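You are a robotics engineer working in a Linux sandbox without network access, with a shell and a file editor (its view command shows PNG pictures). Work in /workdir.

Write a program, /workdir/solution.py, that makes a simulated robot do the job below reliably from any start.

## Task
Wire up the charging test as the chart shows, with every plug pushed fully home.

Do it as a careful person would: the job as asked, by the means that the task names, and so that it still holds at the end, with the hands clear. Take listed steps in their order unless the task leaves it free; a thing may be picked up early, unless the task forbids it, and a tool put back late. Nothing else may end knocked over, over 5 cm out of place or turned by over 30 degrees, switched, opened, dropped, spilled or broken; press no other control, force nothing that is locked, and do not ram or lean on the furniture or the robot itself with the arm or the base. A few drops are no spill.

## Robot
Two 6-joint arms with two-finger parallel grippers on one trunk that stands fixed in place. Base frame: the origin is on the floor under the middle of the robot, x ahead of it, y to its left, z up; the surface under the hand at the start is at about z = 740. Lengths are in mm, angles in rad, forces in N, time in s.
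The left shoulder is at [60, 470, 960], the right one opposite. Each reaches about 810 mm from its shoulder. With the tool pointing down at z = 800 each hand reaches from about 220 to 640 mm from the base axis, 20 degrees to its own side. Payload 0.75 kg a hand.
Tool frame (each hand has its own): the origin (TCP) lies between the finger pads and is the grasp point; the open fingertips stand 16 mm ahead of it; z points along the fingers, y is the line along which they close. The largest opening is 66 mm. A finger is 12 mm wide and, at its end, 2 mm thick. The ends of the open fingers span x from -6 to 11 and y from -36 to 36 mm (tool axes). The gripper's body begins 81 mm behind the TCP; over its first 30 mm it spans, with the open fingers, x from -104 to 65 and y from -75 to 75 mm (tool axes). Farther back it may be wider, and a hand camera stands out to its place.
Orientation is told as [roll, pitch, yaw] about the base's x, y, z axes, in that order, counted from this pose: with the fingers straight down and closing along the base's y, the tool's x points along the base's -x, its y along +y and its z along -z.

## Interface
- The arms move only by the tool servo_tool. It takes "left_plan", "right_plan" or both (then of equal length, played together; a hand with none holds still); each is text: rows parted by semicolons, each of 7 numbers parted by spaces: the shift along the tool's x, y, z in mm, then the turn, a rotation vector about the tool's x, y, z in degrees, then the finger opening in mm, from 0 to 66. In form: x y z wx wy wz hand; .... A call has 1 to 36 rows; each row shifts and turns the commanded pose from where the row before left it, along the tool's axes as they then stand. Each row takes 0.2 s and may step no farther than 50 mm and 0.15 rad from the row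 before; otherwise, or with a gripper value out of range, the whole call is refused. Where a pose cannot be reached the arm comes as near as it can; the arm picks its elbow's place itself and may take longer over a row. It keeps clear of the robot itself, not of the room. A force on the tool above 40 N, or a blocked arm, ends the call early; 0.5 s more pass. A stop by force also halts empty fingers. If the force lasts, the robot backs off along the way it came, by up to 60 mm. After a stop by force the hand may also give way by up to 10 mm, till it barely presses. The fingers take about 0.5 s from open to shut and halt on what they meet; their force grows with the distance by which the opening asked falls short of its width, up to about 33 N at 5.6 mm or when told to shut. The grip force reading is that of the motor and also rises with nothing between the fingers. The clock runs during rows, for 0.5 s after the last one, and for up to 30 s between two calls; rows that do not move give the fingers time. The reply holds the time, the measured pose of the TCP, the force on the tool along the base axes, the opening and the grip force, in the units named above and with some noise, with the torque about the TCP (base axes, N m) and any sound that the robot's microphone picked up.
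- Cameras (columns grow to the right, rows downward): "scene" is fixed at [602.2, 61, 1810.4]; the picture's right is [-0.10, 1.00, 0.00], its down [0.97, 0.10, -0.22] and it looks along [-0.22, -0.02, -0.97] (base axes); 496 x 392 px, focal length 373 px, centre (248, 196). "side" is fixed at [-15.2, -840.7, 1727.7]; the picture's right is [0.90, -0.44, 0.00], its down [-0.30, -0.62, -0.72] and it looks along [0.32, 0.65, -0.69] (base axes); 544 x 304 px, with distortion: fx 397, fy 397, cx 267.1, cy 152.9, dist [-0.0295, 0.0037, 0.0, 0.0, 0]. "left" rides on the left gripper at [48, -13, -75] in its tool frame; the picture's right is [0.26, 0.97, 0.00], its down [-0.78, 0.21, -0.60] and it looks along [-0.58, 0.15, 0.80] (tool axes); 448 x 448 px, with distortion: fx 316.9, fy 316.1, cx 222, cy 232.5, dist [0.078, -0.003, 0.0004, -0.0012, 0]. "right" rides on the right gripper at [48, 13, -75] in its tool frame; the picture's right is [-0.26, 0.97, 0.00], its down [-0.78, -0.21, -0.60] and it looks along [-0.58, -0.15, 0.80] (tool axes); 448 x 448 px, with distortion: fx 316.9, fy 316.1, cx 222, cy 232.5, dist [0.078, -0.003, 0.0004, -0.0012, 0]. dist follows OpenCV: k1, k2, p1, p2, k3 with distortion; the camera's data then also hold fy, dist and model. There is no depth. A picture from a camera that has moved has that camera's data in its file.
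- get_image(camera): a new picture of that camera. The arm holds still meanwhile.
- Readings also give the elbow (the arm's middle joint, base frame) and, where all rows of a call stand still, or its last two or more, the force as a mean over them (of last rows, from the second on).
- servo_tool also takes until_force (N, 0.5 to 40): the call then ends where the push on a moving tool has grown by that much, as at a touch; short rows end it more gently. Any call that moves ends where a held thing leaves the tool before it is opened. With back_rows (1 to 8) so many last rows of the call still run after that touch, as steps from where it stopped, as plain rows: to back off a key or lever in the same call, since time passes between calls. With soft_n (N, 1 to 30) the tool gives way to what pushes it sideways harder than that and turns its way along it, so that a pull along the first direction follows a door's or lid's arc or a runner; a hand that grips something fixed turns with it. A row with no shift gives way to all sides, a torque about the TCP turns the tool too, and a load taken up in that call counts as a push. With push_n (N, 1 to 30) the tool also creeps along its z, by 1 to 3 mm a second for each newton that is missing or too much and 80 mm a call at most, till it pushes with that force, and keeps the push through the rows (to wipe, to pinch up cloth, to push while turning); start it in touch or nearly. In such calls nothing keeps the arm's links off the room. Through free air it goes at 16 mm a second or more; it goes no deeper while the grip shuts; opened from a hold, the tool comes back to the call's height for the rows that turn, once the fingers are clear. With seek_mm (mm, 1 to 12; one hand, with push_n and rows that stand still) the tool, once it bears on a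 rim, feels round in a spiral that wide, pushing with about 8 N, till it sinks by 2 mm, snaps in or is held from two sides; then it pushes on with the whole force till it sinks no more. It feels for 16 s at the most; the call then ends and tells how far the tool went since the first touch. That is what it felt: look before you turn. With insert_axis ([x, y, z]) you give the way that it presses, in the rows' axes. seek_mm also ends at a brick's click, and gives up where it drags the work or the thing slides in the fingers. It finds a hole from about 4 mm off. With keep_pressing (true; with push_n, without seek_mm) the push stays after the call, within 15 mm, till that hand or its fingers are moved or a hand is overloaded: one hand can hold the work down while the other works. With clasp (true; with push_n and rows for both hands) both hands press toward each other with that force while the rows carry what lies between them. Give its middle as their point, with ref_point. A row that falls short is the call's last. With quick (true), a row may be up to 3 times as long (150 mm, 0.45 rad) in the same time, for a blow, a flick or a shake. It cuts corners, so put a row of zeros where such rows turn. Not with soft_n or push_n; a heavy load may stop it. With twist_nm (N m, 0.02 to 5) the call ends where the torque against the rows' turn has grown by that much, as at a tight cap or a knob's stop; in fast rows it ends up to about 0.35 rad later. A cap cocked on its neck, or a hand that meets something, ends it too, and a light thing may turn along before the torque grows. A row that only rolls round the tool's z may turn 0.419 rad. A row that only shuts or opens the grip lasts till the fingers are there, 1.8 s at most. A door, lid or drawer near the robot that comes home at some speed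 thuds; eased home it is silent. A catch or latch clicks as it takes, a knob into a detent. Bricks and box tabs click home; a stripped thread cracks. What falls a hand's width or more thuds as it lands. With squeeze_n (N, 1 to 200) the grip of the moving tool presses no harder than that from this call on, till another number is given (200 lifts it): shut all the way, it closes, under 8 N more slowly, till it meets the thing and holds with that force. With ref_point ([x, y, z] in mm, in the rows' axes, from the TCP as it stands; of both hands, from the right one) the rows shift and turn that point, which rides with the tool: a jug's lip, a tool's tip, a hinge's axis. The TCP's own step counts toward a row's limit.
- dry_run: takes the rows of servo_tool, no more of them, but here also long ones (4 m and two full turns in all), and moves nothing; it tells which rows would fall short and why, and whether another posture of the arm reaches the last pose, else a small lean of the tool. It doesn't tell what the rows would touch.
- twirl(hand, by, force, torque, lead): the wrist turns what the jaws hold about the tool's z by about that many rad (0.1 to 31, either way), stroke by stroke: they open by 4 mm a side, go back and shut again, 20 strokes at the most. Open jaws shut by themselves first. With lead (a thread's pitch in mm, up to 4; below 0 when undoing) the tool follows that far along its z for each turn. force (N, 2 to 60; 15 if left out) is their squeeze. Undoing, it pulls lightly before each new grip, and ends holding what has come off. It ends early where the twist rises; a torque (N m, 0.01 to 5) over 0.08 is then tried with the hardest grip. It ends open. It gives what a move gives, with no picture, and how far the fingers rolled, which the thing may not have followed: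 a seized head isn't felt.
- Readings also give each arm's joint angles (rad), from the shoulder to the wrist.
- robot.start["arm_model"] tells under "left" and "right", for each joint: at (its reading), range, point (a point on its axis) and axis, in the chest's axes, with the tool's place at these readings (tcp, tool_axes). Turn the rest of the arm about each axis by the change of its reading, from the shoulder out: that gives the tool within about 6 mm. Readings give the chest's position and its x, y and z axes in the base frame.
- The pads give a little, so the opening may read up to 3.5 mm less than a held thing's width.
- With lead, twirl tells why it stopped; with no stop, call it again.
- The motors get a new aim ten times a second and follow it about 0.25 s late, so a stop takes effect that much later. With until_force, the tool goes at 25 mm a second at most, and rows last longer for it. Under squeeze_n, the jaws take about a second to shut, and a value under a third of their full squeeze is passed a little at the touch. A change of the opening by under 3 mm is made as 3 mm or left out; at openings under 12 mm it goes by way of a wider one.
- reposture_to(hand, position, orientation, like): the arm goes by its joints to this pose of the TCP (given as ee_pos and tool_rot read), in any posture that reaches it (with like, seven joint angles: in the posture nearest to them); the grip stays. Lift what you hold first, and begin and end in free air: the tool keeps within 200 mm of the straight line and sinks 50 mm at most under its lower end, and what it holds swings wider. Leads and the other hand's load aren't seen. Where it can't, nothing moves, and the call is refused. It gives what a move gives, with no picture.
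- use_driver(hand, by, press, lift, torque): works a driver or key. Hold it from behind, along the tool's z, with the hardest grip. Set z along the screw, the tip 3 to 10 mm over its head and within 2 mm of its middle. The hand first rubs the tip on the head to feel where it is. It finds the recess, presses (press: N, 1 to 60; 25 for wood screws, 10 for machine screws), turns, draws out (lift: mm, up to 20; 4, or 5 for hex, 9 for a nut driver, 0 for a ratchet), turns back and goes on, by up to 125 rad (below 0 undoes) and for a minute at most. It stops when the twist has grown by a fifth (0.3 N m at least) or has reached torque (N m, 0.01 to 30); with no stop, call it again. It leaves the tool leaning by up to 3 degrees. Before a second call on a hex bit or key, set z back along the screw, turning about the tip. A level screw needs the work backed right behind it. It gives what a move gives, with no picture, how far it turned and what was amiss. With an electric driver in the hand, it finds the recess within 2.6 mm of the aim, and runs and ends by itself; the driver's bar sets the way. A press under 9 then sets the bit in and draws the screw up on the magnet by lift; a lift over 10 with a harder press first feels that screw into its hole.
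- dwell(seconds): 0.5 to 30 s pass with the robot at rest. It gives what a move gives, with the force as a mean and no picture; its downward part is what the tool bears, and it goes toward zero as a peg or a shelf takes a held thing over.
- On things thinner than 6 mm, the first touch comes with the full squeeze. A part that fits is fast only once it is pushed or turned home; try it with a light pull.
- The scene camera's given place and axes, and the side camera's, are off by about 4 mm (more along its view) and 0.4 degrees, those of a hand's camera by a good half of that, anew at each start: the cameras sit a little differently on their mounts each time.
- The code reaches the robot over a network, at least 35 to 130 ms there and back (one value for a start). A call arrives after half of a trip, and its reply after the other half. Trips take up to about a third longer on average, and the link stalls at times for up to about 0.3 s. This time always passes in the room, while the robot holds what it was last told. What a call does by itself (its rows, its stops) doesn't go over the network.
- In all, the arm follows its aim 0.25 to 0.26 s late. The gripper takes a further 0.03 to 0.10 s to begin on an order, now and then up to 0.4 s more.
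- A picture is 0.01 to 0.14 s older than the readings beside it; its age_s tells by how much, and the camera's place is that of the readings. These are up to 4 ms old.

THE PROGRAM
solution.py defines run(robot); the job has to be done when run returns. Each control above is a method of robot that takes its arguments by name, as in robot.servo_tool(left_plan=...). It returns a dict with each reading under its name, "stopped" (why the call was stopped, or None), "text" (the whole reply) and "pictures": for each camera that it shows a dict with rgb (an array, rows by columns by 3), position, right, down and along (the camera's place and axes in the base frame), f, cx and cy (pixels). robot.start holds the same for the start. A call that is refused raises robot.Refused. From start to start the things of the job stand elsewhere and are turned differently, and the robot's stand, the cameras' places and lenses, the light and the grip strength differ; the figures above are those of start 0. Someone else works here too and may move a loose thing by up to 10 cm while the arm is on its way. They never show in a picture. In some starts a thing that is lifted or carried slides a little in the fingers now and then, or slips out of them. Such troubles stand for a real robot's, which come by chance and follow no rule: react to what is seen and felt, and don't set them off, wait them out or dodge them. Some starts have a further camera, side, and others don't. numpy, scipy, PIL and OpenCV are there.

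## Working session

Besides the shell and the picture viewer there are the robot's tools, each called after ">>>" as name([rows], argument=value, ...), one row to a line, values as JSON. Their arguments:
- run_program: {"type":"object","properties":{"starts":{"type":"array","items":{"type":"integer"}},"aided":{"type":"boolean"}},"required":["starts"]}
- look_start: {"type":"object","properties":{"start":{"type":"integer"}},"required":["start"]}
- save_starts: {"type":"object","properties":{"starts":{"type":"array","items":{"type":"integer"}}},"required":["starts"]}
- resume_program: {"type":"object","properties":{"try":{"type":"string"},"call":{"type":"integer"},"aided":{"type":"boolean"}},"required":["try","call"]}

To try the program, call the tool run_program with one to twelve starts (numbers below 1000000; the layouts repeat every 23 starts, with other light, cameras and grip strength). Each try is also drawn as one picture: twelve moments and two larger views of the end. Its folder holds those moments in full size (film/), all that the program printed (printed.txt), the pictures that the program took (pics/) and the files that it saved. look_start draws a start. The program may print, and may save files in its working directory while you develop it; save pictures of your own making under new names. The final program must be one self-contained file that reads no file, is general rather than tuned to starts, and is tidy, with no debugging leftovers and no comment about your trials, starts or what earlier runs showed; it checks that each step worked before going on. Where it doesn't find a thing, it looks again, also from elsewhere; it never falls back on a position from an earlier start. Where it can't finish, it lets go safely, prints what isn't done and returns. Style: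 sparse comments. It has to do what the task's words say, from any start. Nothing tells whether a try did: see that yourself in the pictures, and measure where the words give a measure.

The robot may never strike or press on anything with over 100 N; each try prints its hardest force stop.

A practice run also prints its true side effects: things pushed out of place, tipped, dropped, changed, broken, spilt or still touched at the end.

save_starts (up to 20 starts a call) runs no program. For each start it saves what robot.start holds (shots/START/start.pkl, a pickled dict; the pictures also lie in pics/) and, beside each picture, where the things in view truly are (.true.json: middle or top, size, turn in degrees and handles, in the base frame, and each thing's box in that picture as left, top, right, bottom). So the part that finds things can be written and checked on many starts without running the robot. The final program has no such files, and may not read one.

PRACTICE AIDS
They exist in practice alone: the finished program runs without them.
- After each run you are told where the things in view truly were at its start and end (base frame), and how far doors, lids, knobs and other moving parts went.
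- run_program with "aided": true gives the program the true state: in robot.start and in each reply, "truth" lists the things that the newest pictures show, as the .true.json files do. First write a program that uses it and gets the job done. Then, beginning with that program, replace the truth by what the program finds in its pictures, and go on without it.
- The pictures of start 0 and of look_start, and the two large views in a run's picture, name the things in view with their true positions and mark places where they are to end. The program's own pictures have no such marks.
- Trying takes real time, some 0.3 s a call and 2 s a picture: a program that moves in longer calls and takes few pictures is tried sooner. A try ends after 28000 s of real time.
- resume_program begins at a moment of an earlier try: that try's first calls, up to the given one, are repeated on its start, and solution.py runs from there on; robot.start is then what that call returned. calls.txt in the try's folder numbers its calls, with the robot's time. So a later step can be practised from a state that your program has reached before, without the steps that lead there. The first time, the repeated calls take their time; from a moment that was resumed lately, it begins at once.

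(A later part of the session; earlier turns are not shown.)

```bash
cd /workdir && cat src/e_hand.py
```

```text
# ---------------------------------------------------------------- handling plugs

LIFT, HOIST, STAND_OFF, CORD = 62.0, 355.0, 28.0, 4.0
AIMS = pairs(0, 0, 0, 0, 0, 1, 0, -1, 1.2, 0, -1.2, 0, 0, 2, 0, -2, 0, 0, 2.2, 0.5, -2.2, 0.5, 0, 0)


class Grasp:
    """The tool's pose in the level frame of a plug that it pinches, on the body or so many steps down the cord.

    A plug that stands on its side is rolled by an angle as it is laid down, so that it falls flat.
    """

    def __init__(self, plug, tilt, flip=0, along=-2.0, space=7.0, steps=0, roll=0.0):
        R = lean(tilt, math.pi * flip)
        self.pose = np.array([along, 0, 3.9 * abs(math.sin(math.radians(tilt))) - 2.7]) - R @ PINCH, R
        self.plug, self.steps, self.width = plug, steps, CORD if steps else plug.across()
        self.opening, self.roll, self.style, self.mess = self.width + 2 * space, roll, (tilt, flip, steps), 0.0
        self.cost = max(0.08 * (40 - tilt), 0.2 * (tilt - 40)) + flip + 0.15 * abs(along + 2) + 0.3 * (7 - space)
        if steps:
            self.cost += 0.15 * steps + (3 if plug.upright() else 7)
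            dx, dy, _ = plug.cord[steps - 2] - plug.cord[steps + 2]
            spot = np.r_[plug.cord[steps, :2], 3.3], turn(math.atan2(dy, dx))
            self.pose = chain(inverse(plug.level()), chain(spot, self.pose))
        self.how = tilt, flip, along, space, steps  #D

    def tool(self):
        return chain(self.plug.level(), self.pose)

    def among(self, surroundings):
        self.mess = surroundings.in_jaws(self.tool(), self.width, self.opening)
        self.cost += 1.5 * self.mess

    def headroom(self, pose):
        """How high the plug may be raised over a pose without tugging at its other end; None if it is too far off."""
        mate, reach = self.plug.mate, 225 - 2.3 * self.steps
        if not (mate and mate.socket):
            return math.inf
        then, now = (norm(placed(PINCH, chain(p, self.pose))[:2] - mate.tail()[:2]) for p in (pose, self.plug.level()))
        return max(LIFT, SOCKET_Z + math.sqrt(max(reach ** 2 - then ** 2, 0))) if then < max(now + 1, reach) else None

    def fits(self, arm, pose=None):
        """Whether the arm has room to hold the plug so at a pose, by default where it lies."""
        tool = chain(pose or self.plug.level(), self.pose)
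        return max(map(arm.links.room, arm.postures(tool))) > 0.06 and arm.cell.clear(arm, tool, self.opening, self.plug.socket)


class Landing:
    """How the hanging end of a hoisted lead comes to lie as the held end is brought down to a pose.

    It is let down behind that pose, on the side to which the cord curls, and then tips over flat.
    """

    def __init__(self, kind, pose, side, back, aside):
        self.aim = placed(np.array([-back, side * aside, 0]), pose)
        place = placed(np.array([-0.9 * back - 8, side * (0.85 * aside - 8), 0]), pose)
        yaw = side * math.radians(10 + 0.42 * back + 0.35 * max(70 - aside, 0))
        self.plug = Plug(kind, (np.r_[place[:2], PLUGS[kind][0][2]], pose[1] @ turn(yaw)))


class Way:
    """One arm's way to take a plug, slide it out and bring it to a goal, with the wrist bent to one side."""

    def __init__(self, arm, grasp, bend, out, goal):
        self.arm, self.grasp, self.bend, self.out, self.cost = arm, grasp, bend, out, math.inf
        self.goal = goal[0] + EZ * 2.5 * abs(grasp.roll), goal[1] @ rod(EX * grasp.roll)
        self.before = shifted(self.goal, -EX * (STAND_OFF + 3) * (goal[0][2] > 20))
        start, lifted = backed(grasp.tool(), 40), self.tools(out, at_height(out, LIFT))
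        self.posture = arm.postures(raised(start))[bend]
        ease = self.ease(self.tools(at_height(self.before, LIFT), self.goal))
        ease = ease > 0.06 and min(ease, self.ease([raised(start), start, grasp.tool(), *lifted]))
        if ease > 0.06 and all(grasp.headroom(pose) and grasp.fits(arm, shifted(pose, EZ * z))
                               for z in (0, 15, 30) for pose in (self.goal, out)):
            self.cost = grasp.cost + 20 * max(0, 0.25 - ease)

    def tools(self, *poses):
        return [chain(pose, self.grasp.pose) for pose in poses]

    def ease(self, tools):
        postures = [self.arm.postures(tool)[self.bend] for tool in tools]
        room = min(map(self.arm.links.room, postures))
        return room if room < 0.06 else min(room, self.arm.ease(tools[1:], postures[0]))

    def carries(self):
        """Routes that keep the cord off the bench as far as its length allows."""
        for top in (150, 105, LIFT):
            yield [at_height(pose, min(top, self.grasp.headroom(self.goal if i else pose))) for i, pose in enumerate((self.out, self.before))]

    def hoists(self, landing):
        """Routes that raise the lead till it hangs, if possible over its other end, and let it down again."""
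        x, y, _ = self.grasp.plug.mate.pose[0]
        for share, pitch, yaw in itertools.product((1, 0.6, 0), (0, 0.5), (0, -0.45, 0.45)):
            R = turn(yaw * self.arm.side)
            places = landing.aim[:2] + np.outer([share, 0], [min(x, -130), y] - landing.aim[:2])
            tops = [(np.r_[place, HOIST + 45 * pitch] + R[:, 0] * (55 - 28 * pitch), R @ rod(-EY * pitch)) for place in places]
            yield [*tops, at_height(self.before, 40)]

    def route(self, landing=None):
        """The poses through the air on the first route that the arm can follow, or None."""
        routes = self.hoists(landing) if landing else self.carries()
        return next((via for via in routes if self.ease(self.tools(at_height(self.out, LIFT), *via, self.goal)) > 0.06), None)


def holders(cell, grasps):
    """The arms and grasps that can take a plug where it lies, the best first."""
    return [(arm, grasp) for grasp in sorted(grasps, key=lambda grasp: grasp.cost) for arm in cell.arms.values() if grasp.fits(arm)]


def find_ways(options, goal, outs=None):
    """A way for each arm, style of grasp and bend of the wrist, the cheapest first; outs are (cost, pose) to lift from."""
    found, done = [], set()
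    for arm, grasp in options:
        if (arm, grasp.style) not in done and grasp.headroom(goal) and grasp.fits(arm, goal):
            done.add((arm, grasp.style))
            for bend in (0, 1):
                for extra, out in outs or [(0, grasp.plug.level())]:
                    way = Way(arm, grasp, bend, out, goal)
                    if way.cost < math.inf:
                        way.cost += extra / (1 + grasp.steps / 8)
                        found.append(way)
                        break
    return sorted(found, key=lambda way: way.cost)


def ways_out(plug, surroundings):
    """Poses to slide a plug to before it is lifted, with a cost for what lies over it there."""
    start, outs = plug.level(), []
    for slide in [0 * EX] + [-unit(start[1][:, 0] + EX * k) * far for k in (0, 1.5) for far in (28, 50, 75)]:
        pose = shifted(start, slide + EZ * 2 * slide.any())
        outs.append((0.6 * surroundings.over(plug, pose) + 0.04 * norm(slide), pose))
    return sorted(outs, key=lambda out: out[0])


class Hold:
    """A plug in a hand; held is its pose in the tool frame."""

    def __init__(self, arm, grasp, held):
        self.cell, self.arm, self.plug, self.width, self.held = arm.cell, arm, grasp.plug, grasp.width, held
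        self.reach, self.pops, self.trail = self.plug.half[0] + self.plug.nose, self.cell.pops, []

    def pose(self):
        return chain(self.arm.pose(), self.held)

    def tool(self, pose):
        return chain(pose, inverse(self.held))

    def lost(self):
        return self.arm.width < self.width - 4.5

    def move(self, *poses, **how):
        reply = self.arm.move(*map(self.tool, poses), **how)
        if self.lost():
            raise Trouble("the plug slipped out of the fingers")
        return reply

    def carry(self, *poses, step, rest=1):
        self.move(*poses, step=step, rest=rest)
        if self.cell.pops > self.pops:
            raise Trouble("another plug was pulled out")
        self.trail += poses

    def look(self, mm=0.0, degrees=()):
        """Finds where the hand is against the devices and, within that play, how the plug lies in the fingers."""
        view, pose = self.cell.frame(self.arm, self.cell.picture(self.arm.name)), self.pose()
        if mm:
            pose = self.refit(view, pose, spread(mm, degrees))
            self.held = chain(inverse(self.arm.pose()), pose)
        view.cover(plug_corners(self.plug.kind, pose), 3)
        self.cell.absorb(view, self.arm)

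    def refit(self, view, before, play):
        """The plug's pose within the play or, if that fits badly, after it has rolled or slid in the fingers."""
        R, black = np.kron(np.eye(2), before[1]), self.plug.kind == "round"
        rolls = [0] if black else math.atan(self.held[1][1, 2] / self.held[1][1, 1]) + np.array([0, -0.2, 0.2])

        def fit(sigma, reaches, rolls):
            fits = [fit_plug(view, self.plug.kind, (before[0], before[1] @ rod(EX * roll)), R @ np.diag(sigma ** 2) @ R.T, reaches)
                    for roll in rolls]
            return max(fits, key=lambda fit: fit[2] - 0.07 * (fit is not fits[0]))[::2]

        pose, share = fit(play, (6, 4, 3, 2, 2), [0])
        log("   hand %.2f" % share, show(gap(pose, before)), "w", self.arm.width)  #D
        if share < 0.85 and not black:
            rolled = fit(spread(0.6, [3, 2, 1.5]), (10, 6, 4, 3, 2, 2), rolls)
            log("   rolled %.2f" % rolled[1], show(gap(rolled[0], before)))  #D
            if rolled[1] > share + 0.1:
                pose, share = rolled
        if share < 0.7:
            slid = fit(spread([4, 0.5, 2], [3, 8, 2]), (22, 14, 8, 4, 2, 2), rolls)
            log("   wide %.2f" % slid[1], show(gap(slid[0], before)))  #D
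            if slid[1] > max(share + 0.2, 0.85 if black and share > 0.35 else 0.55):
                pose, share = slid
        snap(view, "hand", [plug_outline(view, self.plug.kind, pose)[0]])  #D
        if share < 0.35:
            raise Trouble("the plug cannot be made out in the fingers")
        return pose

    def facing(self, socket, depth, aside=np.zeros(3)):
        """The plug's pose with its tip that deep in a socket."""
        return chain(self.cell.belief.socket(socket), (EX * (depth - self.reach) + aside, np.eye(3)))

    def tip(self, socket):
        """Where the tip is in the socket's frame."""
        return chain(inverse(self.cell.belief.socket(socket)), chain(self.pose(), (EX * self.reach, np.eye(3))))[0]

    def back_phone(self, socket, aside):
        """Slides a phone that sits forward in its cradle against the back stop."""
        belief, part = self.cell.belief, SOCKETS[socket][2]
        if part and belief.phones()[part - 1, 0] < -2:
            log("back phone", belief.phones()[part - 1])  #D
            self.move(self.facing(socket, -4, aside))
            self.move(self.facing(socket, 0, aside), step=1.5, push=3, ramp=2)
            belief.x[1 + 3 * part] = 0
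            belief.loosen(part, [1.5, 0.5, 0.005])
            self.move(self.facing(socket, 0, aside), step=2.5, push=5, ramp=2)
            log("backed", self.tip(socket))  #D
            self.move(self.facing(socket, -7), step=4, ramp=2)
            self.look()

    def touch(self, socket, aside, depths):
        """Lines the tip up just before the socket and goes on, without a push, till it is held back."""
        tip = placed(EX * self.reach, self.held)
        self.arm.settle(self.tool(self.facing(socket, -3.5, aside)), tip, 0.7, 3, (0.25, 1, 1))
        log("  lined", self.tip(socket) - aside)  #D
        for depth in depths:
            self.move(self.facing(socket, depth, aside), step=1.2, learn=False)
            log("  touch", depth, self.tip(socket) - aside, self.arm.force)  #D
            if self.tip(socket)[0] - aside[0] < depth - 0.8:
                break

    def rock(self, socket, force):
        """Rolls a stuck plug a little each way under the push; tells whether it then goes on."""
        depth, R = self.tip(socket)[0], self.pose()[1]
        for roll in (0.06, 0.12, -0.06, -0.12):
            self.move((self.pose()[0] + EX * 0.8, R @ rod(EX * roll)), push=force)
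            log("   rock", roll, self.tip(socket), self.arm.force, show(gap(self.pose(), (EX, R)))[3:])  #D
            if self.tip(socket)[0] > depth + 1.2:
                return True
        return False

    def press(self, socket, inside=False, doubt=False):
        """Pushes harder for as long as the plug goes in; gives the depth of its tip after each push."""
        snaps, depths, rocked = self.cell.snaps, [], self.plug.kind == "round"
        for force in (10, 15, 19, 23, 27, 31):
            self.move(shifted(self.pose(), EX * 0.8), push=force, ramp=2 if self.arm.load.any() else 2 + force // 8)
            depths.append(self.tip(socket)[0])
            log("   press", force, self.tip(socket), self.arm.force)  #D
            if self.cell.snaps > snaps or depths[-1] < depths[0] - 1:
                break
            if force >= 19 and not inside and depths[-1] < depths[-2] + 0.45:
                begun = depths[-1] > depths[0] + 0.06 * force - 0.25
                if not rocked and (begun or doubt):
                    rocked, begun = True, self.rock(socket, force) or begun
                if not begun or self.cell.snaps > snaps:
                    break
        return depths

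    def relax(self):
        if self.arm.load.any():
            self.arm.move(self.arm.pose(), ramp=4)

    def insert(self, socket):
        """Sets the tip on the socket and pushes the plug home; after a miss it backs off and aims anew.

        Pictures tell least about the plug's distance from the camera; the depth at which a miss ends makes up for that.
        """
        beyond, drift, snaps, black = 0.0, np.zeros(3), self.cell.snaps, self.plug.kind == "round"
        for attempt, aim in enumerate(AIMS):
            if not attempt or black:
                self.move(self.facing(socket, -STAND_OFF), step=25, rest=1)
                self.look(0.5, [1, 2, 1])
            self.move(self.facing(socket, -15), self.facing(socket, -7), step=8)
            self.look(0.3 * (not black), [0.5, 1.5, 0.5])
            tool = self.tool(self.facing(socket, self.plug.nose - 2 + beyond))
            if self.arm.ease([tool]) < 0.02 or not self.cell.clear(self.arm, tool, self.width, socket):
                raise Trouble("the plug sits askew in the fingers")
            sight = placed(EX * self.reach, self.pose()) - self.cell.belief.camera(self.arm)[0]
            spot = np.clip(0.7 * beyond * sight / sight[0], -2.5, 2.5) * [0, 1, 1] + [beyond, *aim]
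            aside = spot - drift + [0, 1.1 * self.arm.give()[1] - 0.2, 0.4]
            self.back_phone(socket, aside)
            self.touch(socket, aside, (1.7, 4, 6.5) if attempt else (2, 4.5, 7))
            drift = np.clip(drift + 0.5 * (self.tip(socket) - spot - 0.4 * EY), -2.5, 2.5) * [0, 1, 1]
            log("  tap aim", aside)  #D
            depths = self.press(socket, doubt=attempt % 2)
            self.relax()
            if self.cell.snaps > snaps or depths[-1] > max(depths[0] + 4, self.plug.nose - 1):
                return
            if abs(depths[-1] - depths[0]) < 1.2:
                beyond += (np.clip(depths[-1] - 1.3, -4, 7) - beyond) / (attempt + 1) ** 0.5
        self.move(self.facing(socket, -STAND_OFF), step=8)
        raise Trouble("the plug does not go in")

    def pull(self):
        """Pulls the plug out of its socket."""
        for force in (12, 15, 18, 22, 27):
            self.move(shifted(self.pose(), -EX * 2), push=-force, ramp=2)
            if self.cell.pops > self.pops or self.tip(self.plug.socket)[0] < -3:
                self.cell.seated.discard(self.plug.socket)
                self.move(self.facing(self.plug.socket, -STAND_OFF), step=12, ramp=2)
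                self.pops = self.cell.pops
                return
        self.release()
        raise Trouble("the plug does not come out")

    def release(self):
        """Drops the push, opens the fingers and draws them back."""
        self.relax()
        self.arm.grip(self.width + 11)
        self.arm.move(backed(self.arm.pose(), 36), step=12, rest=1)

    def lay(self, pose):
        self.move(shifted(pose, EZ * 8), step=20)
        self.move(shifted(pose, EZ * 1.5), step=3)
        self.release()


def pinch(arm, grasp):
    """Closes in along the fingers on a plug that has just been seen, and shuts them."""
    cell, plug, take = arm.cell, grasp.plug, grasp.tool()
    arm.settle(backed(take, 13), within=1.8, tries=3)
    arm.move(shifted(take, EZ * 2.5), step=3)
    arm.settle(shifted(take, EZ * 2.5), within=1.4, tries=2, axes=(1, 1, 0.4))
    arm.move(take, step=1.3, learn=False)
    if placed(PINCH, arm.pose())[2] > placed(PINCH, take)[2] + 1.2 and arm.force[2] < 9:
        arm.move(shifted(take, -EZ * 0.7), learn=False)
    miss, held = np.abs(placed(PINCH, chain(inverse(take), arm.pose())) - PINCH), inverse(grasp.pose)
    if norm(miss * [1, 0.8, 1]) > 5:
        raise Trouble("the fingers did not come down around the plug")
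    if not grasp.steps:
        view, R = cell.frame(arm, cell.picture(arm.name)), np.kron(np.eye(2), plug.level()[1])
        doubt = R @ np.diag(spread([1.2, 1.2, 0.7], [1, 0.5, 2]) ** 2) @ R.T
        pose, _, share = fit_plug(view, plug.kind, plug.pose, doubt, (7, 4, 3, 2, 2))
        log("  at miss %.1f share %.2f" % (norm(miss), share), show(gap(pose, plug.pose)), show(gap(arm.pose(), take)), arm.force)  #D
        snap(view, "at", [plug_outline(view, plug.kind, pose)[0]])  #D
        if share < 0.3:
            raise Trouble("the plug is not between the fingers")
        place, R = chain(inverse(arm.pose()), (pose[0], turn(heading(pose[1]))))
        held = place * [1, 0, 1], rod(EY * unrod(R @ held[1].T)[1]) @ held[1]
    arm.grip(0)
    log("  width", arm.width, grasp.width)  #D
    return Hold(arm, grasp, held)
```

```bash
cd /workdir && cat src/f_job.py src/dbg.py
```

```text
# ---------------------------------------------------------------- the job

EXTRA_MOVE = 5.0
Move = collections.namedtuple("Move", "cost way via landing socket home")


def twisted(link):
    """Whether a lead's ends have to change sides for this link, which puts a loop into its cord."""
    return SOCKETS[link[0]][1] < SOCKETS[link[1]][1]


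def hazard(plug, link):
    """How much a finished link's hanging cord would be in the way of taking a plug."""
    ys, (x, y, _) = np.array([SOCKETS[socket][1] for socket in link]), plug.pose[0] - 5 * plug.pose[1][:, 0]
    half = np.ptp(ys) / 2 + 6
    depth = 135 - 0.47 * half
    near = norm(oval(-28, ys.mean(), depth, half, 25, 90, 270) - [x, y]).min()
    inside = norm([min(x + 28, 0) / depth, (y - ys.mean()) / half]) < 1
    return max(math.exp(-(near / 30) ** 2), 0.8 * inside) + (x > -65 and np.abs(ys - y).min() < 35)


def strain(plug, socket, mate):
    """How likely a lead is to roll a loose end over, because its ends lie the wrong way round."""
    crossing = mate.pose[0][1] - plug.pose[0][1] + 45 * (heading(mate.pose[1]) - heading(plug.pose[1]))
    return (np.clip(50 + crossing * (1 - 2 * LINKS[socket].index(socket)), 0, 160) / 36) ** 2


def schedule(leads, links):
    """For each lead and link that may come first: the least tangling to be expected if they do."""
    places = [np.mean([plug.pose[0][1] for plug in lead]) for lead in leads]
    middles = [np.mean([SOCKETS[socket][1] for socket in link]) for link in links]
    lateness = [twisted(link) * abs(SOCKETS[link[0]][1] - SOCKETS[link[1]][1]) for link in links]

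    def trouble(i, k, loose, empty):
        buried = [[hazard(plug, links[k]) for plug in leads[j]] for j in loose]
        return ((places[i] - middles[k]) / 200) ** 2 + 3 * sum(lateness[m] < lateness[k] for m in empty) + \
            sum(0.6 * sum(ends) + 2.5 * min(ends) for ends in buried)

    @functools.lru_cache(None)
    def options(loose, empty):
        return [(min(options(loose - {i}, empty - {k}), default=[0])[0] + trouble(i, k, loose - {i}, empty - {k}), i, k)
                for i, k in itertools.product(loose, empty) if leads[i][0].kind == SOCKETS[links[k][0]][0]]

    return sorted(options(frozenset(range(len(leads))), frozenset(range(len(links)))))


class Planner:
    """Weighs up the moves of one plug: into its socket, or first to a better place on the bench.

    A lead that is loose at both ends is hoisted clear of the others and let down on a free place.
    """

    def __init__(self, job, plug, socket, cost=0.0):
        self.job, self.cell, self.plug, self.socket, self.cost = job, job.cell, plug, socket, cost
        self.other = next(other for other in LINKS[socket] if other != socket)
        self.finished = [link for link in CHART if set(link) <= self.cell.seated]
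        self.surroundings = Surroundings(job.survey, plug, [self.cell.plug_in(s) for s in self.cell.seated if s != plug.socket])
        self.outs = [(0, shifted(plug.pose, -EX * (STAND_OFF + plug.nose)))] if plug.socket else ways_out(plug, self.surroundings)
        self.litter = job.survey.litter(plug, not plug.mate.socket)

    def before(self, socket):
        return shifted(self.cell.plug_in(socket).pose, -EX * 6)

    def crowding(self, plug):
        """What it costs to take a plug from this place later, for the things around it."""
        x, y, _ = place = plug.pose[0] - 5 * plug.pose[1][:, 0]
        return 0.025 * self.litter[Layer.index(place)] + 5 * max((hazard(plug, link) for link in self.finished), default=0) + \
            3 * sum(math.exp(-(norm(place - spoilt) / 30) ** 2) for spoilt in self.job.spoilt) + 99 * (x < -235 or not -470 < y < 400)

    def stranding(self, plug, socket, turning):
        """What it costs to bring a plug to its socket from about this place, for the arms' reach."""
        costs = []
        for dy, yaw in itertools.product((-18, 18), {-turning, turning}):
            lying = Plug(plug.kind, nudged(plug.pose, np.array([0, dy, 0, 0, 0, yaw])))
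            ways = find_ways(holders(self.cell, [Grasp(lying, tilt) for tilt in (48, 40, 24)]), self.before(socket))
            costs.append(next((way.cost for way in ways if way.route()), 2 * EXTRA_MOVE))
        return np.mean(costs)

    def landings(self, way, home):
        """Places for the lead's other end, the cheapest first, apart from reach."""
        if self.plug.mate.socket:
            return [(0.0, None)]
        side = 1 if self.plug.curl() < 3 * LINKS[self.socket].index(self.socket) - 1.5 else -1
        found = []
        for back, aside in itertools.product((50, 80, 110, 140, 170), (40, 70, 100, 135, 170)):
            landing = Landing(self.plug.mate.kind, (way.before[0], turn(heading(way.before[1]))), side, back, aside)
            cost = self.crowding(landing.plug) + 6 * math.exp(-(aside / 60) ** 2 - (back / 120) ** 2)
            found.append((cost * (1 if home else 0.4) + 0.004 * norm([back - 100, aside - 110]), landing))
        return sorted(found, key=lambda option: option[0])

    def holders(self, grasps):
        for grasp in grasps:
            grasp.among(self.surroundings)
            grasp.cost += 4 * sum(norm(grasp.tool()[0] - place) < 6 for place in self.job.botched)
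        return holders(self.cell, grasps)

    def cheapest(self, options, goal, home, cost, limit):
        """The cheapest move to a goal, if it stays under the limit."""
        best, ways = None, find_ways([option for option in options if cost + option[1].cost < limit], goal, self.outs)
        for extra, landing in self.landings(ways[0], home) if ways else ():
            way, via = next(((way, via) for way in ways if cost + extra + way.cost < limit and (via := way.route(landing))), (None, None))
            if way and landing and home:
                extra += self.stranding(landing.plug, self.other, 0.2)
            if way and cost + extra + way.cost < limit:
                limit = cost + extra + way.cost
                best = Move(limit, way, via, landing, self.socket, home)
        return best

    def direct(self, limit):
        """The best move that plugs in now."""
        grasps = [Grasp(self.plug, tilt, 0, along, space) for tilt, along, space
                  in itertools.product((48, 40, 32, 24, 15), (-8, -5, -2, 1, 4), (7, 4.5)) if self.plug.upright()]
        into_phone = SOCKETS[self.socket][2] > 0 and not self.plug.mate.socket
        cost = self.cost + 3 * self.job.tries[self.socket, True] + into_phone
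        return self.cheapest(self.holders(grasps), self.before(self.socket), True, cost, limit)

    def spots(self):
        """Places on the bench for the plug, with what they cost apart from reach."""
        plug, mate = self.plug, self.plug.mate
        yaws = (0, -0.6, 0.6, -1.2, 1.2)[:5 if mate.socket else 3]
        for x, y, yaw in itertools.product(range(-80, -221 if mate.socket else -141, -20), range(-420, 421, 30), yaws):
            spot = Plug(plug.kind, (np.array([x, y, plug.half[2]]), turn(yaw)))
            cost = 0.003 * norm(spot.pose[0] - self.before(self.socket)[0])
            if not mate.socket:
                yield cost + self.crowding(spot) + 0.6 * abs(yaw), spot
            elif norm(spot.pose[0] - plug.pose[0]) > 35 and norm(spot.tail() - mate.tail()) < 215:
                yield cost + self.crowding(spot) + strain(spot, self.socket, mate) + 0.3 * abs(wrap(yaw - heading(plug.pose[1]))), spot

    def staged(self, limit):
        """The best move that lays the plug down elsewhere."""
        plug, shifts = self.plug, self.job.tries[self.socket, False]
        base, best = self.cost + EXTRA_MOVE + 3 * shifts + 3 * (not plug.mate.socket), None
        if base + 1 >= limit:
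            return None
        roll = 0 if plug.upright() else (0.6, -0.6)[shifts % 2]
        grasps = [Grasp(plug, *how, roll=roll) for how in itertools.product((40, 24, 10, -10), (0, 1), (-9, -2, 5), (7, 4.5))]
        grasps += [Grasp(plug, tilt, flip, 0, 5.5, steps) for tilt, flip, steps
                   in itertools.product((40, 20, 0), (0, 1), range(6, 40, 3))]
        options = self.holders(grasps)[:36]
        for cost, spot in sorted(self.spots(), key=lambda option: option[0])[:200 if options else 0]:
            if base + cost + options[0][1].cost < limit:
                cost += base + self.stranding(spot, self.socket, 0)
                best = self.cheapest(options, at_height(spot.pose, plug.pose[0][2]), False, cost, limit) or best
                limit = best.cost if best else limit
        return best


class Job:
    def __init__(self, robot):
        self.cell, self.hold, self.survey, self.link = Cell(robot), None, None, None
        self.stations, self.memory, self.tried, self.straightened = {}, Memory(), set(), set()
        self.failures, self.tries, self.botched, self.spoilt = collections.Counter(), collections.Counter(), [], []

    def calibrate(self):
        """Finds the cameras on the hands, the devices, and how each arm's readings are off."""
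        cell = self.cell
        views = {name: View(picture) for name, picture in cell.robot.start["pictures"].items()}
        for attempt in range(4):
            cameras = HANDS if attempt == 2 else set(views) - set(HANDS)
            score, row = max((find_row(views[name], BENCH_Z) for name in cameras), key=lambda found: found[0])
            log("row", score, row)  #D
            if score > 0.2:
                cell.belief = Belief(row)
                for name, arm in cell.arms.items():
                    arm.find_camera(views[name])
                    cell.belief.absorb(cell.frame(arm, views[name]), arm)
                if all(self.calibrate_arm(arm, 0.6 - 0.1 * attempt) for arm in cell.arms.values()):
                    return
            cell.belief = Belief([0, 0, BENCH_Z, 0])
            for arm in cell.arms.values():
                arm.opening = OPEN
                arm.travel((np.array([300, (330 - 50 * attempt) * arm.side, 260]), lean(0, -0.15 * attempt * arm.side)))
            views = {name: cell.picture(name) for name in views}
        raise Trouble("the devices were not found")

    def calibrate_arm(self, arm, least):
        """Looks at the devices from three sides; tells whether each picture shows that share of their landmarks."""
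        cell = self.cell
        cell.take_turn(arm)
        arm.opening = OPEN
        for x, y, z, tilt, yaw in ((-170, 180, 180, 10, 0), (-120, 130, 90, 35, -0.4), (-110, 260, 80, 30, 0.2)):
            pose = np.array([x, y * arm.side, z]), lean(tilt, yaw * arm.side)
            arm.travel(pose, arm.postures(pose)[0])
            view = cell.picture(arm.name)
            if arm.find_camera(view) > 1 or cell.absorb(cell.frame(arm, view), arm) < least:
                log("RECALIBRATE", arm.name)  #D
                return False
        log("calibrated", arm.name, cell.belief.x[:13], np.degrees(cell.belief.x[cell.belief.OFFSET[arm.name]]))  #D
        return True

    def look_around(self, height, span=()):
        """Surveys the bench from above, all of it or only around a span of y, and checks the plugs that are in."""
        cell, views, self.survey = self.cell, [], None
        if height not in self.stations:
            self.stations[height] = choose_stations(cell, height)
        for arm, pose, y in sorted(self.stations[height], key=lambda station: station[0] is not cell.active):
            if not span or min(span) - 130 < y < max(span) + 130:
                cell.take_turn(arm)
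                arm.opening = OPEN
                arm.travel(pose, arm.postures(pose)[0])
                views.append(cell.look(arm))
        self.survey = Survey([Layer(view, cell.solids()) for view in views])
        for socket in sorted(self.tried):
            if not span or min(span) - 45 < SOCKETS[socket][1] < max(span) + 45:
                self.check(socket, views)

    def inspect(self, view, socket):
        """The plug that a picture shows in a socket, how far it stands out, and its skew in degrees; or None."""
        plug = self.cell.plug_in(socket)
        size, pivot = view.focal[0] / norm(plug.pose[0] - view.pose[0]), np.eye(6)
        pivot[1, 5], pivot[2, 4] = -plug.half[0], plug.half[0]
        doubt = pivot @ np.diag(spread([4, 0.5, 0.4], [1, 1.5, 3]) ** 2) @ pivot.T
        pose, _, share = fit_plug(view, plug.kind, plug.pose, doubt, (5, 4, 3, 2, 2), int(4 + 4 * size))
        score, axis = contrast(view, plug.kind, pose), pose[1][:, 0]
        out, *aside = self.cell.belief.socket(socket)[0] - pose[0] - axis * plug.half[0]
        skew = math.degrees(norm(axis - plug.pose[1][:, 0]))
        log("  gap", socket, "%.2f %.2f out %.1f skew %.0f" % (share, score, out, skew), np.array(aside))  #D
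        self.fitted = pose  #D
        if share > 0.45 and score > 0.3 and norm(aside) < 2.5 and out < plug.nose + 2:
            return Plug(plug.kind, (pose[0], plug.pose[1]), socket=socket), out, skew

    def check(self, socket, views):
        """Has a close look at a socket unless these pictures plainly show it as it is thought to be."""
        corners, seated = plug_corners(SOCKETS[socket][0], self.cell.plug_in(socket).pose, 2), socket in self.cell.seated
        views = sorted(views, key=lambda view: -sharpness(view, corners).min())[:3]
        sightings = filter(None, (self.inspect(view, socket) for view in views if sharpness(view, corners).min() > 0.4))
        limit = 20 if socket in self.straightened else 6
        if seated != any(not seated or out < 2 and skew < limit for _, out, skew in sightings):
            plug = self.cell.plug_in(socket)
            log("REVISIT", socket)  #D
            for way in find_ways(holders(self.cell, [Grasp(plug, tilt, space=5.5) for tilt in (40, 32, 24, 15)]), plug.pose)[:1]:
                self.approach(way, 36)
                self.verify(way, socket)

    def verify(self, way, socket, heard=False):
        """With the open hand just behind a socket: notes whether its plug is home, and presses it in if not."""
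        cell, grasp = self.cell, way.grasp
        for attempt in range(4):
            view = cell.look(way.arm)
            sighting = self.inspect(view, socket)
            snap(view, "after", [plug_outline(view, SOCKETS[socket][0], self.fitted)[0]])  #D
            if not (sighting or heard):
                break
            grasp.plug, out, skew = sighting or (grasp.plug, 0, 0)
            if out < 2 + 1.2 * heard and (skew < 5 or socket in self.straightened):
                cell.seated.add(socket)
                return
            log("REPRESS", socket, attempt)  #D
            cell.seated.discard(socket)
            self.straightened.add(socket)
            self.hold, snaps = pinch(way.arm, grasp), cell.snaps
            if attempt < 2:
                self.hold.move(self.hold.facing(socket, grasp.plug.nose - out), push=10, ramp=3)
                if cell.snaps == snaps:
                    self.hold.press(socket, inside=True)
            else:
                self.hold.insert(socket)
            heard = cell.snaps > snaps
            self.let_go()
        if socket in cell.seated or attempt:
            cell.seated.discard(socket)
            self.link = LINKS[socket]
            raise Trouble(f"the plug is not in {socket}")

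    def find_leads(self, links):
        """The leads of the same colours as those of these links that are not yet wired at both ends."""
        cell, found = self.cell, []
        for kinds in sorted({tuple(SOCKETS[socket][0] for socket in link) for link in links}):
            alike = [link for link in self.open_links() if SOCKETS[link[0]][0] == kinds[0]]
            seated = [cell.plug_in(socket) for link in alike for socket in link if socket in cell.seated]
            found += self.survey.leads(kinds, len(alike), seated, self.memory)
        self.memory.keep(found)
        return found

    def first_end(self):
        """The best move that begins a link."""
        links = self.open_links()
        leads = [(b, a) if a.kind == b.kind and a.curl() < b.curl() else (a, b) for a, b, _ in self.find_leads(links)]
        plans, best = sorted((cost + 0.6 * self.failures[links[k]], i, k) for cost, i, k in schedule(leads, links)), None
        log("plan", [(round(float(c), 1), int(leads[i][0].pose[0][1]), links[k][0]) for c, i, k in plans[:4]])  #D
        ends = [(plug, socket, cost - plans[0][0]) for cost, i, k in plans[:4] for plug, socket in zip(leads[i], links[k]) if plug.score]
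        for (weigh, least), (plug, socket, cost) in itertools.product(((Planner.direct, 0.3), (Planner.staged, 2 * EXTRA_MOVE)), ends):
            if not best or cost + least < best.cost:
                best = weigh(Planner(self, plug, socket, cost), best.cost if best else 60) or best
                log("   option", weigh.__name__, socket, plug.pose[0], best and round(best.cost, 1))  #D
        return best

    def second_end(self):
        """The best move that goes on with a link; if its loose end gives too much trouble, the link is begun anew."""
        first, socket = sorted(self.link, key=lambda socket: socket not in self.cell.seated)
        a, b, margin = next(lead for lead in self.find_leads([self.link]) if first in (lead[0].socket, lead[1].socket))
        plug, failures, best = a if b.socket else b, self.failures[self.link], None
        if plug.score and (margin > 8 or failures > 1):
            planner = Planner(self, plug, socket)
            best = planner.direct(60) if margin > max(8 - failures, 4) else None
            log("   option direct", best and round(best.cost, 1))  #D
            best = planner.staged(best.cost if best else 60) or best
        if failures and not SOCKETS[first][2]:
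            self.spoilt.append(self.memory.laid.get(first, plug.pose[0]))
            best = Planner(self, plug.mate, first, 22 - 4 * failures).direct(best.cost if best else 60) or best
        return best

    def choose(self):
        begun = [link for link in self.open_links() if set(link) & self.cell.seated]
        self.link = min(begun, key=self.failures.__getitem__, default=None)
        move = self.second_end() if begun else self.first_end()
        if not move:
            raise Trouble("no plug was found that can be taken")
        self.link = LINKS[move.socket]
        return move

    def approach(self, way, distance):
        self.cell.take_turn(way.arm)
        way.arm.opening = way.grasp.opening
        way.arm.travel(backed(way.grasp.tool(), distance), way.posture)

    def pick(self, way):
        """Takes a plug from the bench, slides it clear and lifts it."""
        arm, grasp, plug = way.arm, way.grasp, way.grasp.plug
        log("pick", arm.name, plug.kind, plug.pose[0], round(math.degrees(heading(plug.pose[1]))), grasp.how, "mess %.1f cost %.1f" % (grasp.mess, way.cost), "out", way.out[0] - plug.pose[0], way.posture)  #D
        self.botched.append(grasp.tool()[0])
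        self.approach(way, 40)
        view = self.cell.look(arm)
        if not grasp.steps:
            seen = grasp.plug = identify(view, plug.kind, plug.pose[0], heading(plug.pose[1]), 4, 25)
            log("  above %.2f" % seen.score, seen.upright(), show(gap(seen.pose, plug.pose)))  #D
            snap(view, "above", [plug_outline(view, plug.kind, seen.pose)[0]])  #D
            if seen.score < 0.4 or norm(seen.pose[0] - plug.pose[0]) > 12 or seen.upright() != plug.upright():
                self.memory.closer.append((plug, seen if seen.score > 0.6 and seen.near(plug) else Plug(plug.kind, plug.pose, 0.1)))
                raise Trouble("the plug does not lie where it was seen")
        if grasp.steps: snap(view, "above", [plug.cord[:40], [grasp.tool()[0] + grasp.tool()[1] @ PINCH]])  #D
        self.memory.closer.clear()
        hold = self.hold = pinch(arm, grasp)
        if not grasp.steps and abs(arm.width + 1.1 - grasp.width) > 1.6:
            self.let_go()
            raise Trouble("the fingers did not shut on the plug alone")
        if plug.upright() and not grasp.steps:
            hold.look(0.7, [2, 0.5, 2])
        out = shifted(hold.pose(), way.out[0] - plug.pose[0])
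        hold.carry(out, at_height(out, LIFT), step=14)
        self.botched.clear()

    def unplug(self, way):
        """Takes a plug out of its socket again and lifts it."""
        log("UNPLUG", way.grasp.plug.socket)  #D
        self.approach(way, 36)
        self.cell.look(way.arm)
        hold = pinch(way.arm, way.grasp)
        hold.pull()
        self.hold, self.failures[self.link] = hold, 0
        hold.carry(at_height(way.out, LIFT), step=14)
        for socket in self.link:
            self.tries[socket, True] = self.tries[socket, False] = 0

    def fetch(self, move):
        """Plugs one plug in, or else moves it to a better place."""
        cell, way, socket, plug = self.cell, move.way, move.socket, move.way.grasp.plug
        log("=====" if move.home else "STAGE", socket, way.goal[0], round(heading(way.goal[1]), 1), "cost %.1f" % move.cost, move.landing and (move.landing.plug.pose[0], round(math.degrees(heading(move.landing.plug.pose[1])))), [p[0] for p in move.via])  #D
        self.tries[socket, move.home] += 1
        (self.unplug if plug.socket else self.pick)(way)
        self.hold.carry(move.via[0], step=25)
        if move.landing:
            self.hold.carry(move.via[1], step=15, rest=8)
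            self.memory.laid[socket] = move.landing.plug.pose[0]
        self.hold.carry(move.via[-1], step=20)
        if not move.home:
            self.hold.lay(way.goal)
            plug.pose, self.hold, self.tries[socket, True] = way.goal, None, 0
            self.failures[self.link] += self.tries[socket, False] > 1
            if plug.mate.socket:
                self.memory.laid[plug.mate.socket] = plug.pose[0]
            return
        snaps = cell.snaps
        self.tried.add(socket)
        self.hold.insert(socket)
        self.let_go()
        plug.pose = cell.plug_in(socket).pose
        self.straightened.discard(socket)
        cell.seated.add(socket)
        self.verify(way, socket, cell.snaps > snaps)
        self.tries[socket, True] = self.tries[socket, False] = self.failures[self.link] = 0
        log("SEATED", socket)  #D

    def let_go(self):
        hold, self.hold = self.hold, None
        hold.release()

    def recover(self):
        """Lays down whatever is held and draws the fingers back; the end of a begun link goes back the way it came."""
        hold, self.hold = self.hold, None
        if hold and hold.pose()[0][2] > 15 and not hold.lost():
            place, R = hold.pose()
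            spot = np.array([min(place[0], -110), place[1], hold.plug.half[2]]), turn(heading(R))
            route = [spot, at_height(spot, LIFT), at_height(spot, place[2])]
            if hold.trail and set(self.link) & self.cell.seated:
                route = hold.trail
            try:
                hold.move(*route[:0:-1], step=15, ramp=3)
                return hold.lay(route[0])
            except Trouble:
                pass
        if hold:
            hold.release()

    def open_links(self):
        return [link for link in CHART if not set(link) <= self.cell.seated]

    def work(self):
        self.calibrate()
        span, setbacks = (), 0
        for _ in range(60):
            if _ > 22: break  #D
            if setbacks > 20:
                break
            try:
                self.look_around((240, 200, 275)[setbacks % 3], span)
                if not self.open_links():
                    break
                pops, move = self.cell.pops, self.choose()
                self.fetch(move)
                begun = move.home and move.landing and self.cell.pops == pops
                span = (SOCKETS[move.socket][1], move.landing.plug.pose[0][1]) if begun else ()
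            except (Trouble, self.cell.robot.Refused) as trouble:
                log("TROUBLE", trouble)  #D
                span, setbacks = (), setbacks + 1
                self.failures[self.link] += 1
                self.recover()
                if setbacks > 7: break  #D


def run(robot):
    job = Job(robot)
    for step in (job.work, job.recover, *(arm.park for arm in job.cell.arms.values())):
        try:
            step()
        except (Trouble, robot.Refused) as trouble:
            print("Stopped:", trouble)
    for link in job.open_links():
        print("Not done: %s to %s" % link)


import pickle, time, os
np.set_printoptions(linewidth=220, suppress=True, precision=2)
REC = []
def log(*a, **k):
    with open('say.txt', 'a') as f: print('[%d]' % len(REC), *a, file=f, **k)
def record(cell, tool, arguments, reply):
    r = dict(reply); r['tool'] = tool; r['args'] = arguments; r['x'] = cell.belief.x.copy()
    r['aim'] = {h: (a.aim.copy(), a.q.copy(), np.array(a.friction(a.q)[0]-a.q+np.outer([-1,1],a.friction(a.q)[1]))) for h, a in cell.arms.items()}
    r['mount'] = {h: a.mount for h, a in cell.arms.items()}; r['width'] = {h: a.width for h, a in cell.arms.items()}; r['doubt'] = cell.belief.doubt.copy() if r['pictures'] else None
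    r['seated'] = set(cell.seated); REC.append(r)
    odd = [l for l in reply['text'].split('\n') if not l.startswith(('left', 'right', 'chest', 'clock', 'taken', 'stops so'))]
    if odd or reply['stopped']: log('REPLY', reply['stopped'], odd)
def show(d): return d*[1,1,1,57.3,57.3,57.3]
def sketch(sv, leads):
    if not hasattr(sv,'im'):
        b=sv.quality.argmax(0)
        sv.im=(np.take_along_axis(np.array([l.flat for l in sv.layers]),b[None,...,None],0)[0]*(sv.quality.max(0)>0)[...,None]).clip(0,255).astype(np.uint8)[...,::-1].copy()
    im=sv.im
    line=lambda c,closed,col:cv2.polylines(im,[((c-Layer.CORNER)[:,::-1]*16).astype(np.int32)],closed,col,1,cv2.LINE_AA,4)
    for lead,col in zip(leads,[(255,0,0),(0,150,0),(255,0,255),(0,0,0)]):
        if lead[0].kind=='round': col=(255,255,0)
        for q in lead[:2]:
            c=np.array([[1,1],[1,-1],[-1,-1],[-1,1]])*q.half[:2];line(np.r_[c[:1],[[q.half[0]+q.nose,0]],c[1:]]@q.level()[1][:2,:2].T+q.pose[0][:2],True,col)
        line(lead[0].cord[:,:2],False,col)
    sv.picture=im[::-1,::-1]
    if REC: cv2.imwrite('s_%04d_survey.jpg'%len(REC),sv.picture,[1,88])
def snap(view, name, points=None, scale=2):
    im = cv2.resize(view.rgb[..., ::-1], None, fx=scale, fy=scale, interpolation=cv2.INTER_CUBIC)
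    for k, P in enumerate(points or []):
        if len(P):
            for u in view.project(np.array(P)).clip(-999,999): cv2.circle(im, tuple(int(v) for v in ((u + .5) * scale - .5) * 16), 12, [(255, 0, 255), (0, 255, 0), (255, 255, 0), (0, 0, 255)][k % 4], -1, cv2.LINE_AA, 4)
    cv2.imwrite('s_%04d_%s.jpg' % (len(REC), name), im[::-1, ::-1], [1, 88])
_run = run
def run(robot):
    try: _run(robot)
    except Exception:
        import traceback; log(traceback.format_exc()); raise
    finally:
        pickle.dump([robot.start] + REC, open('log.pkl', 'wb'))
```

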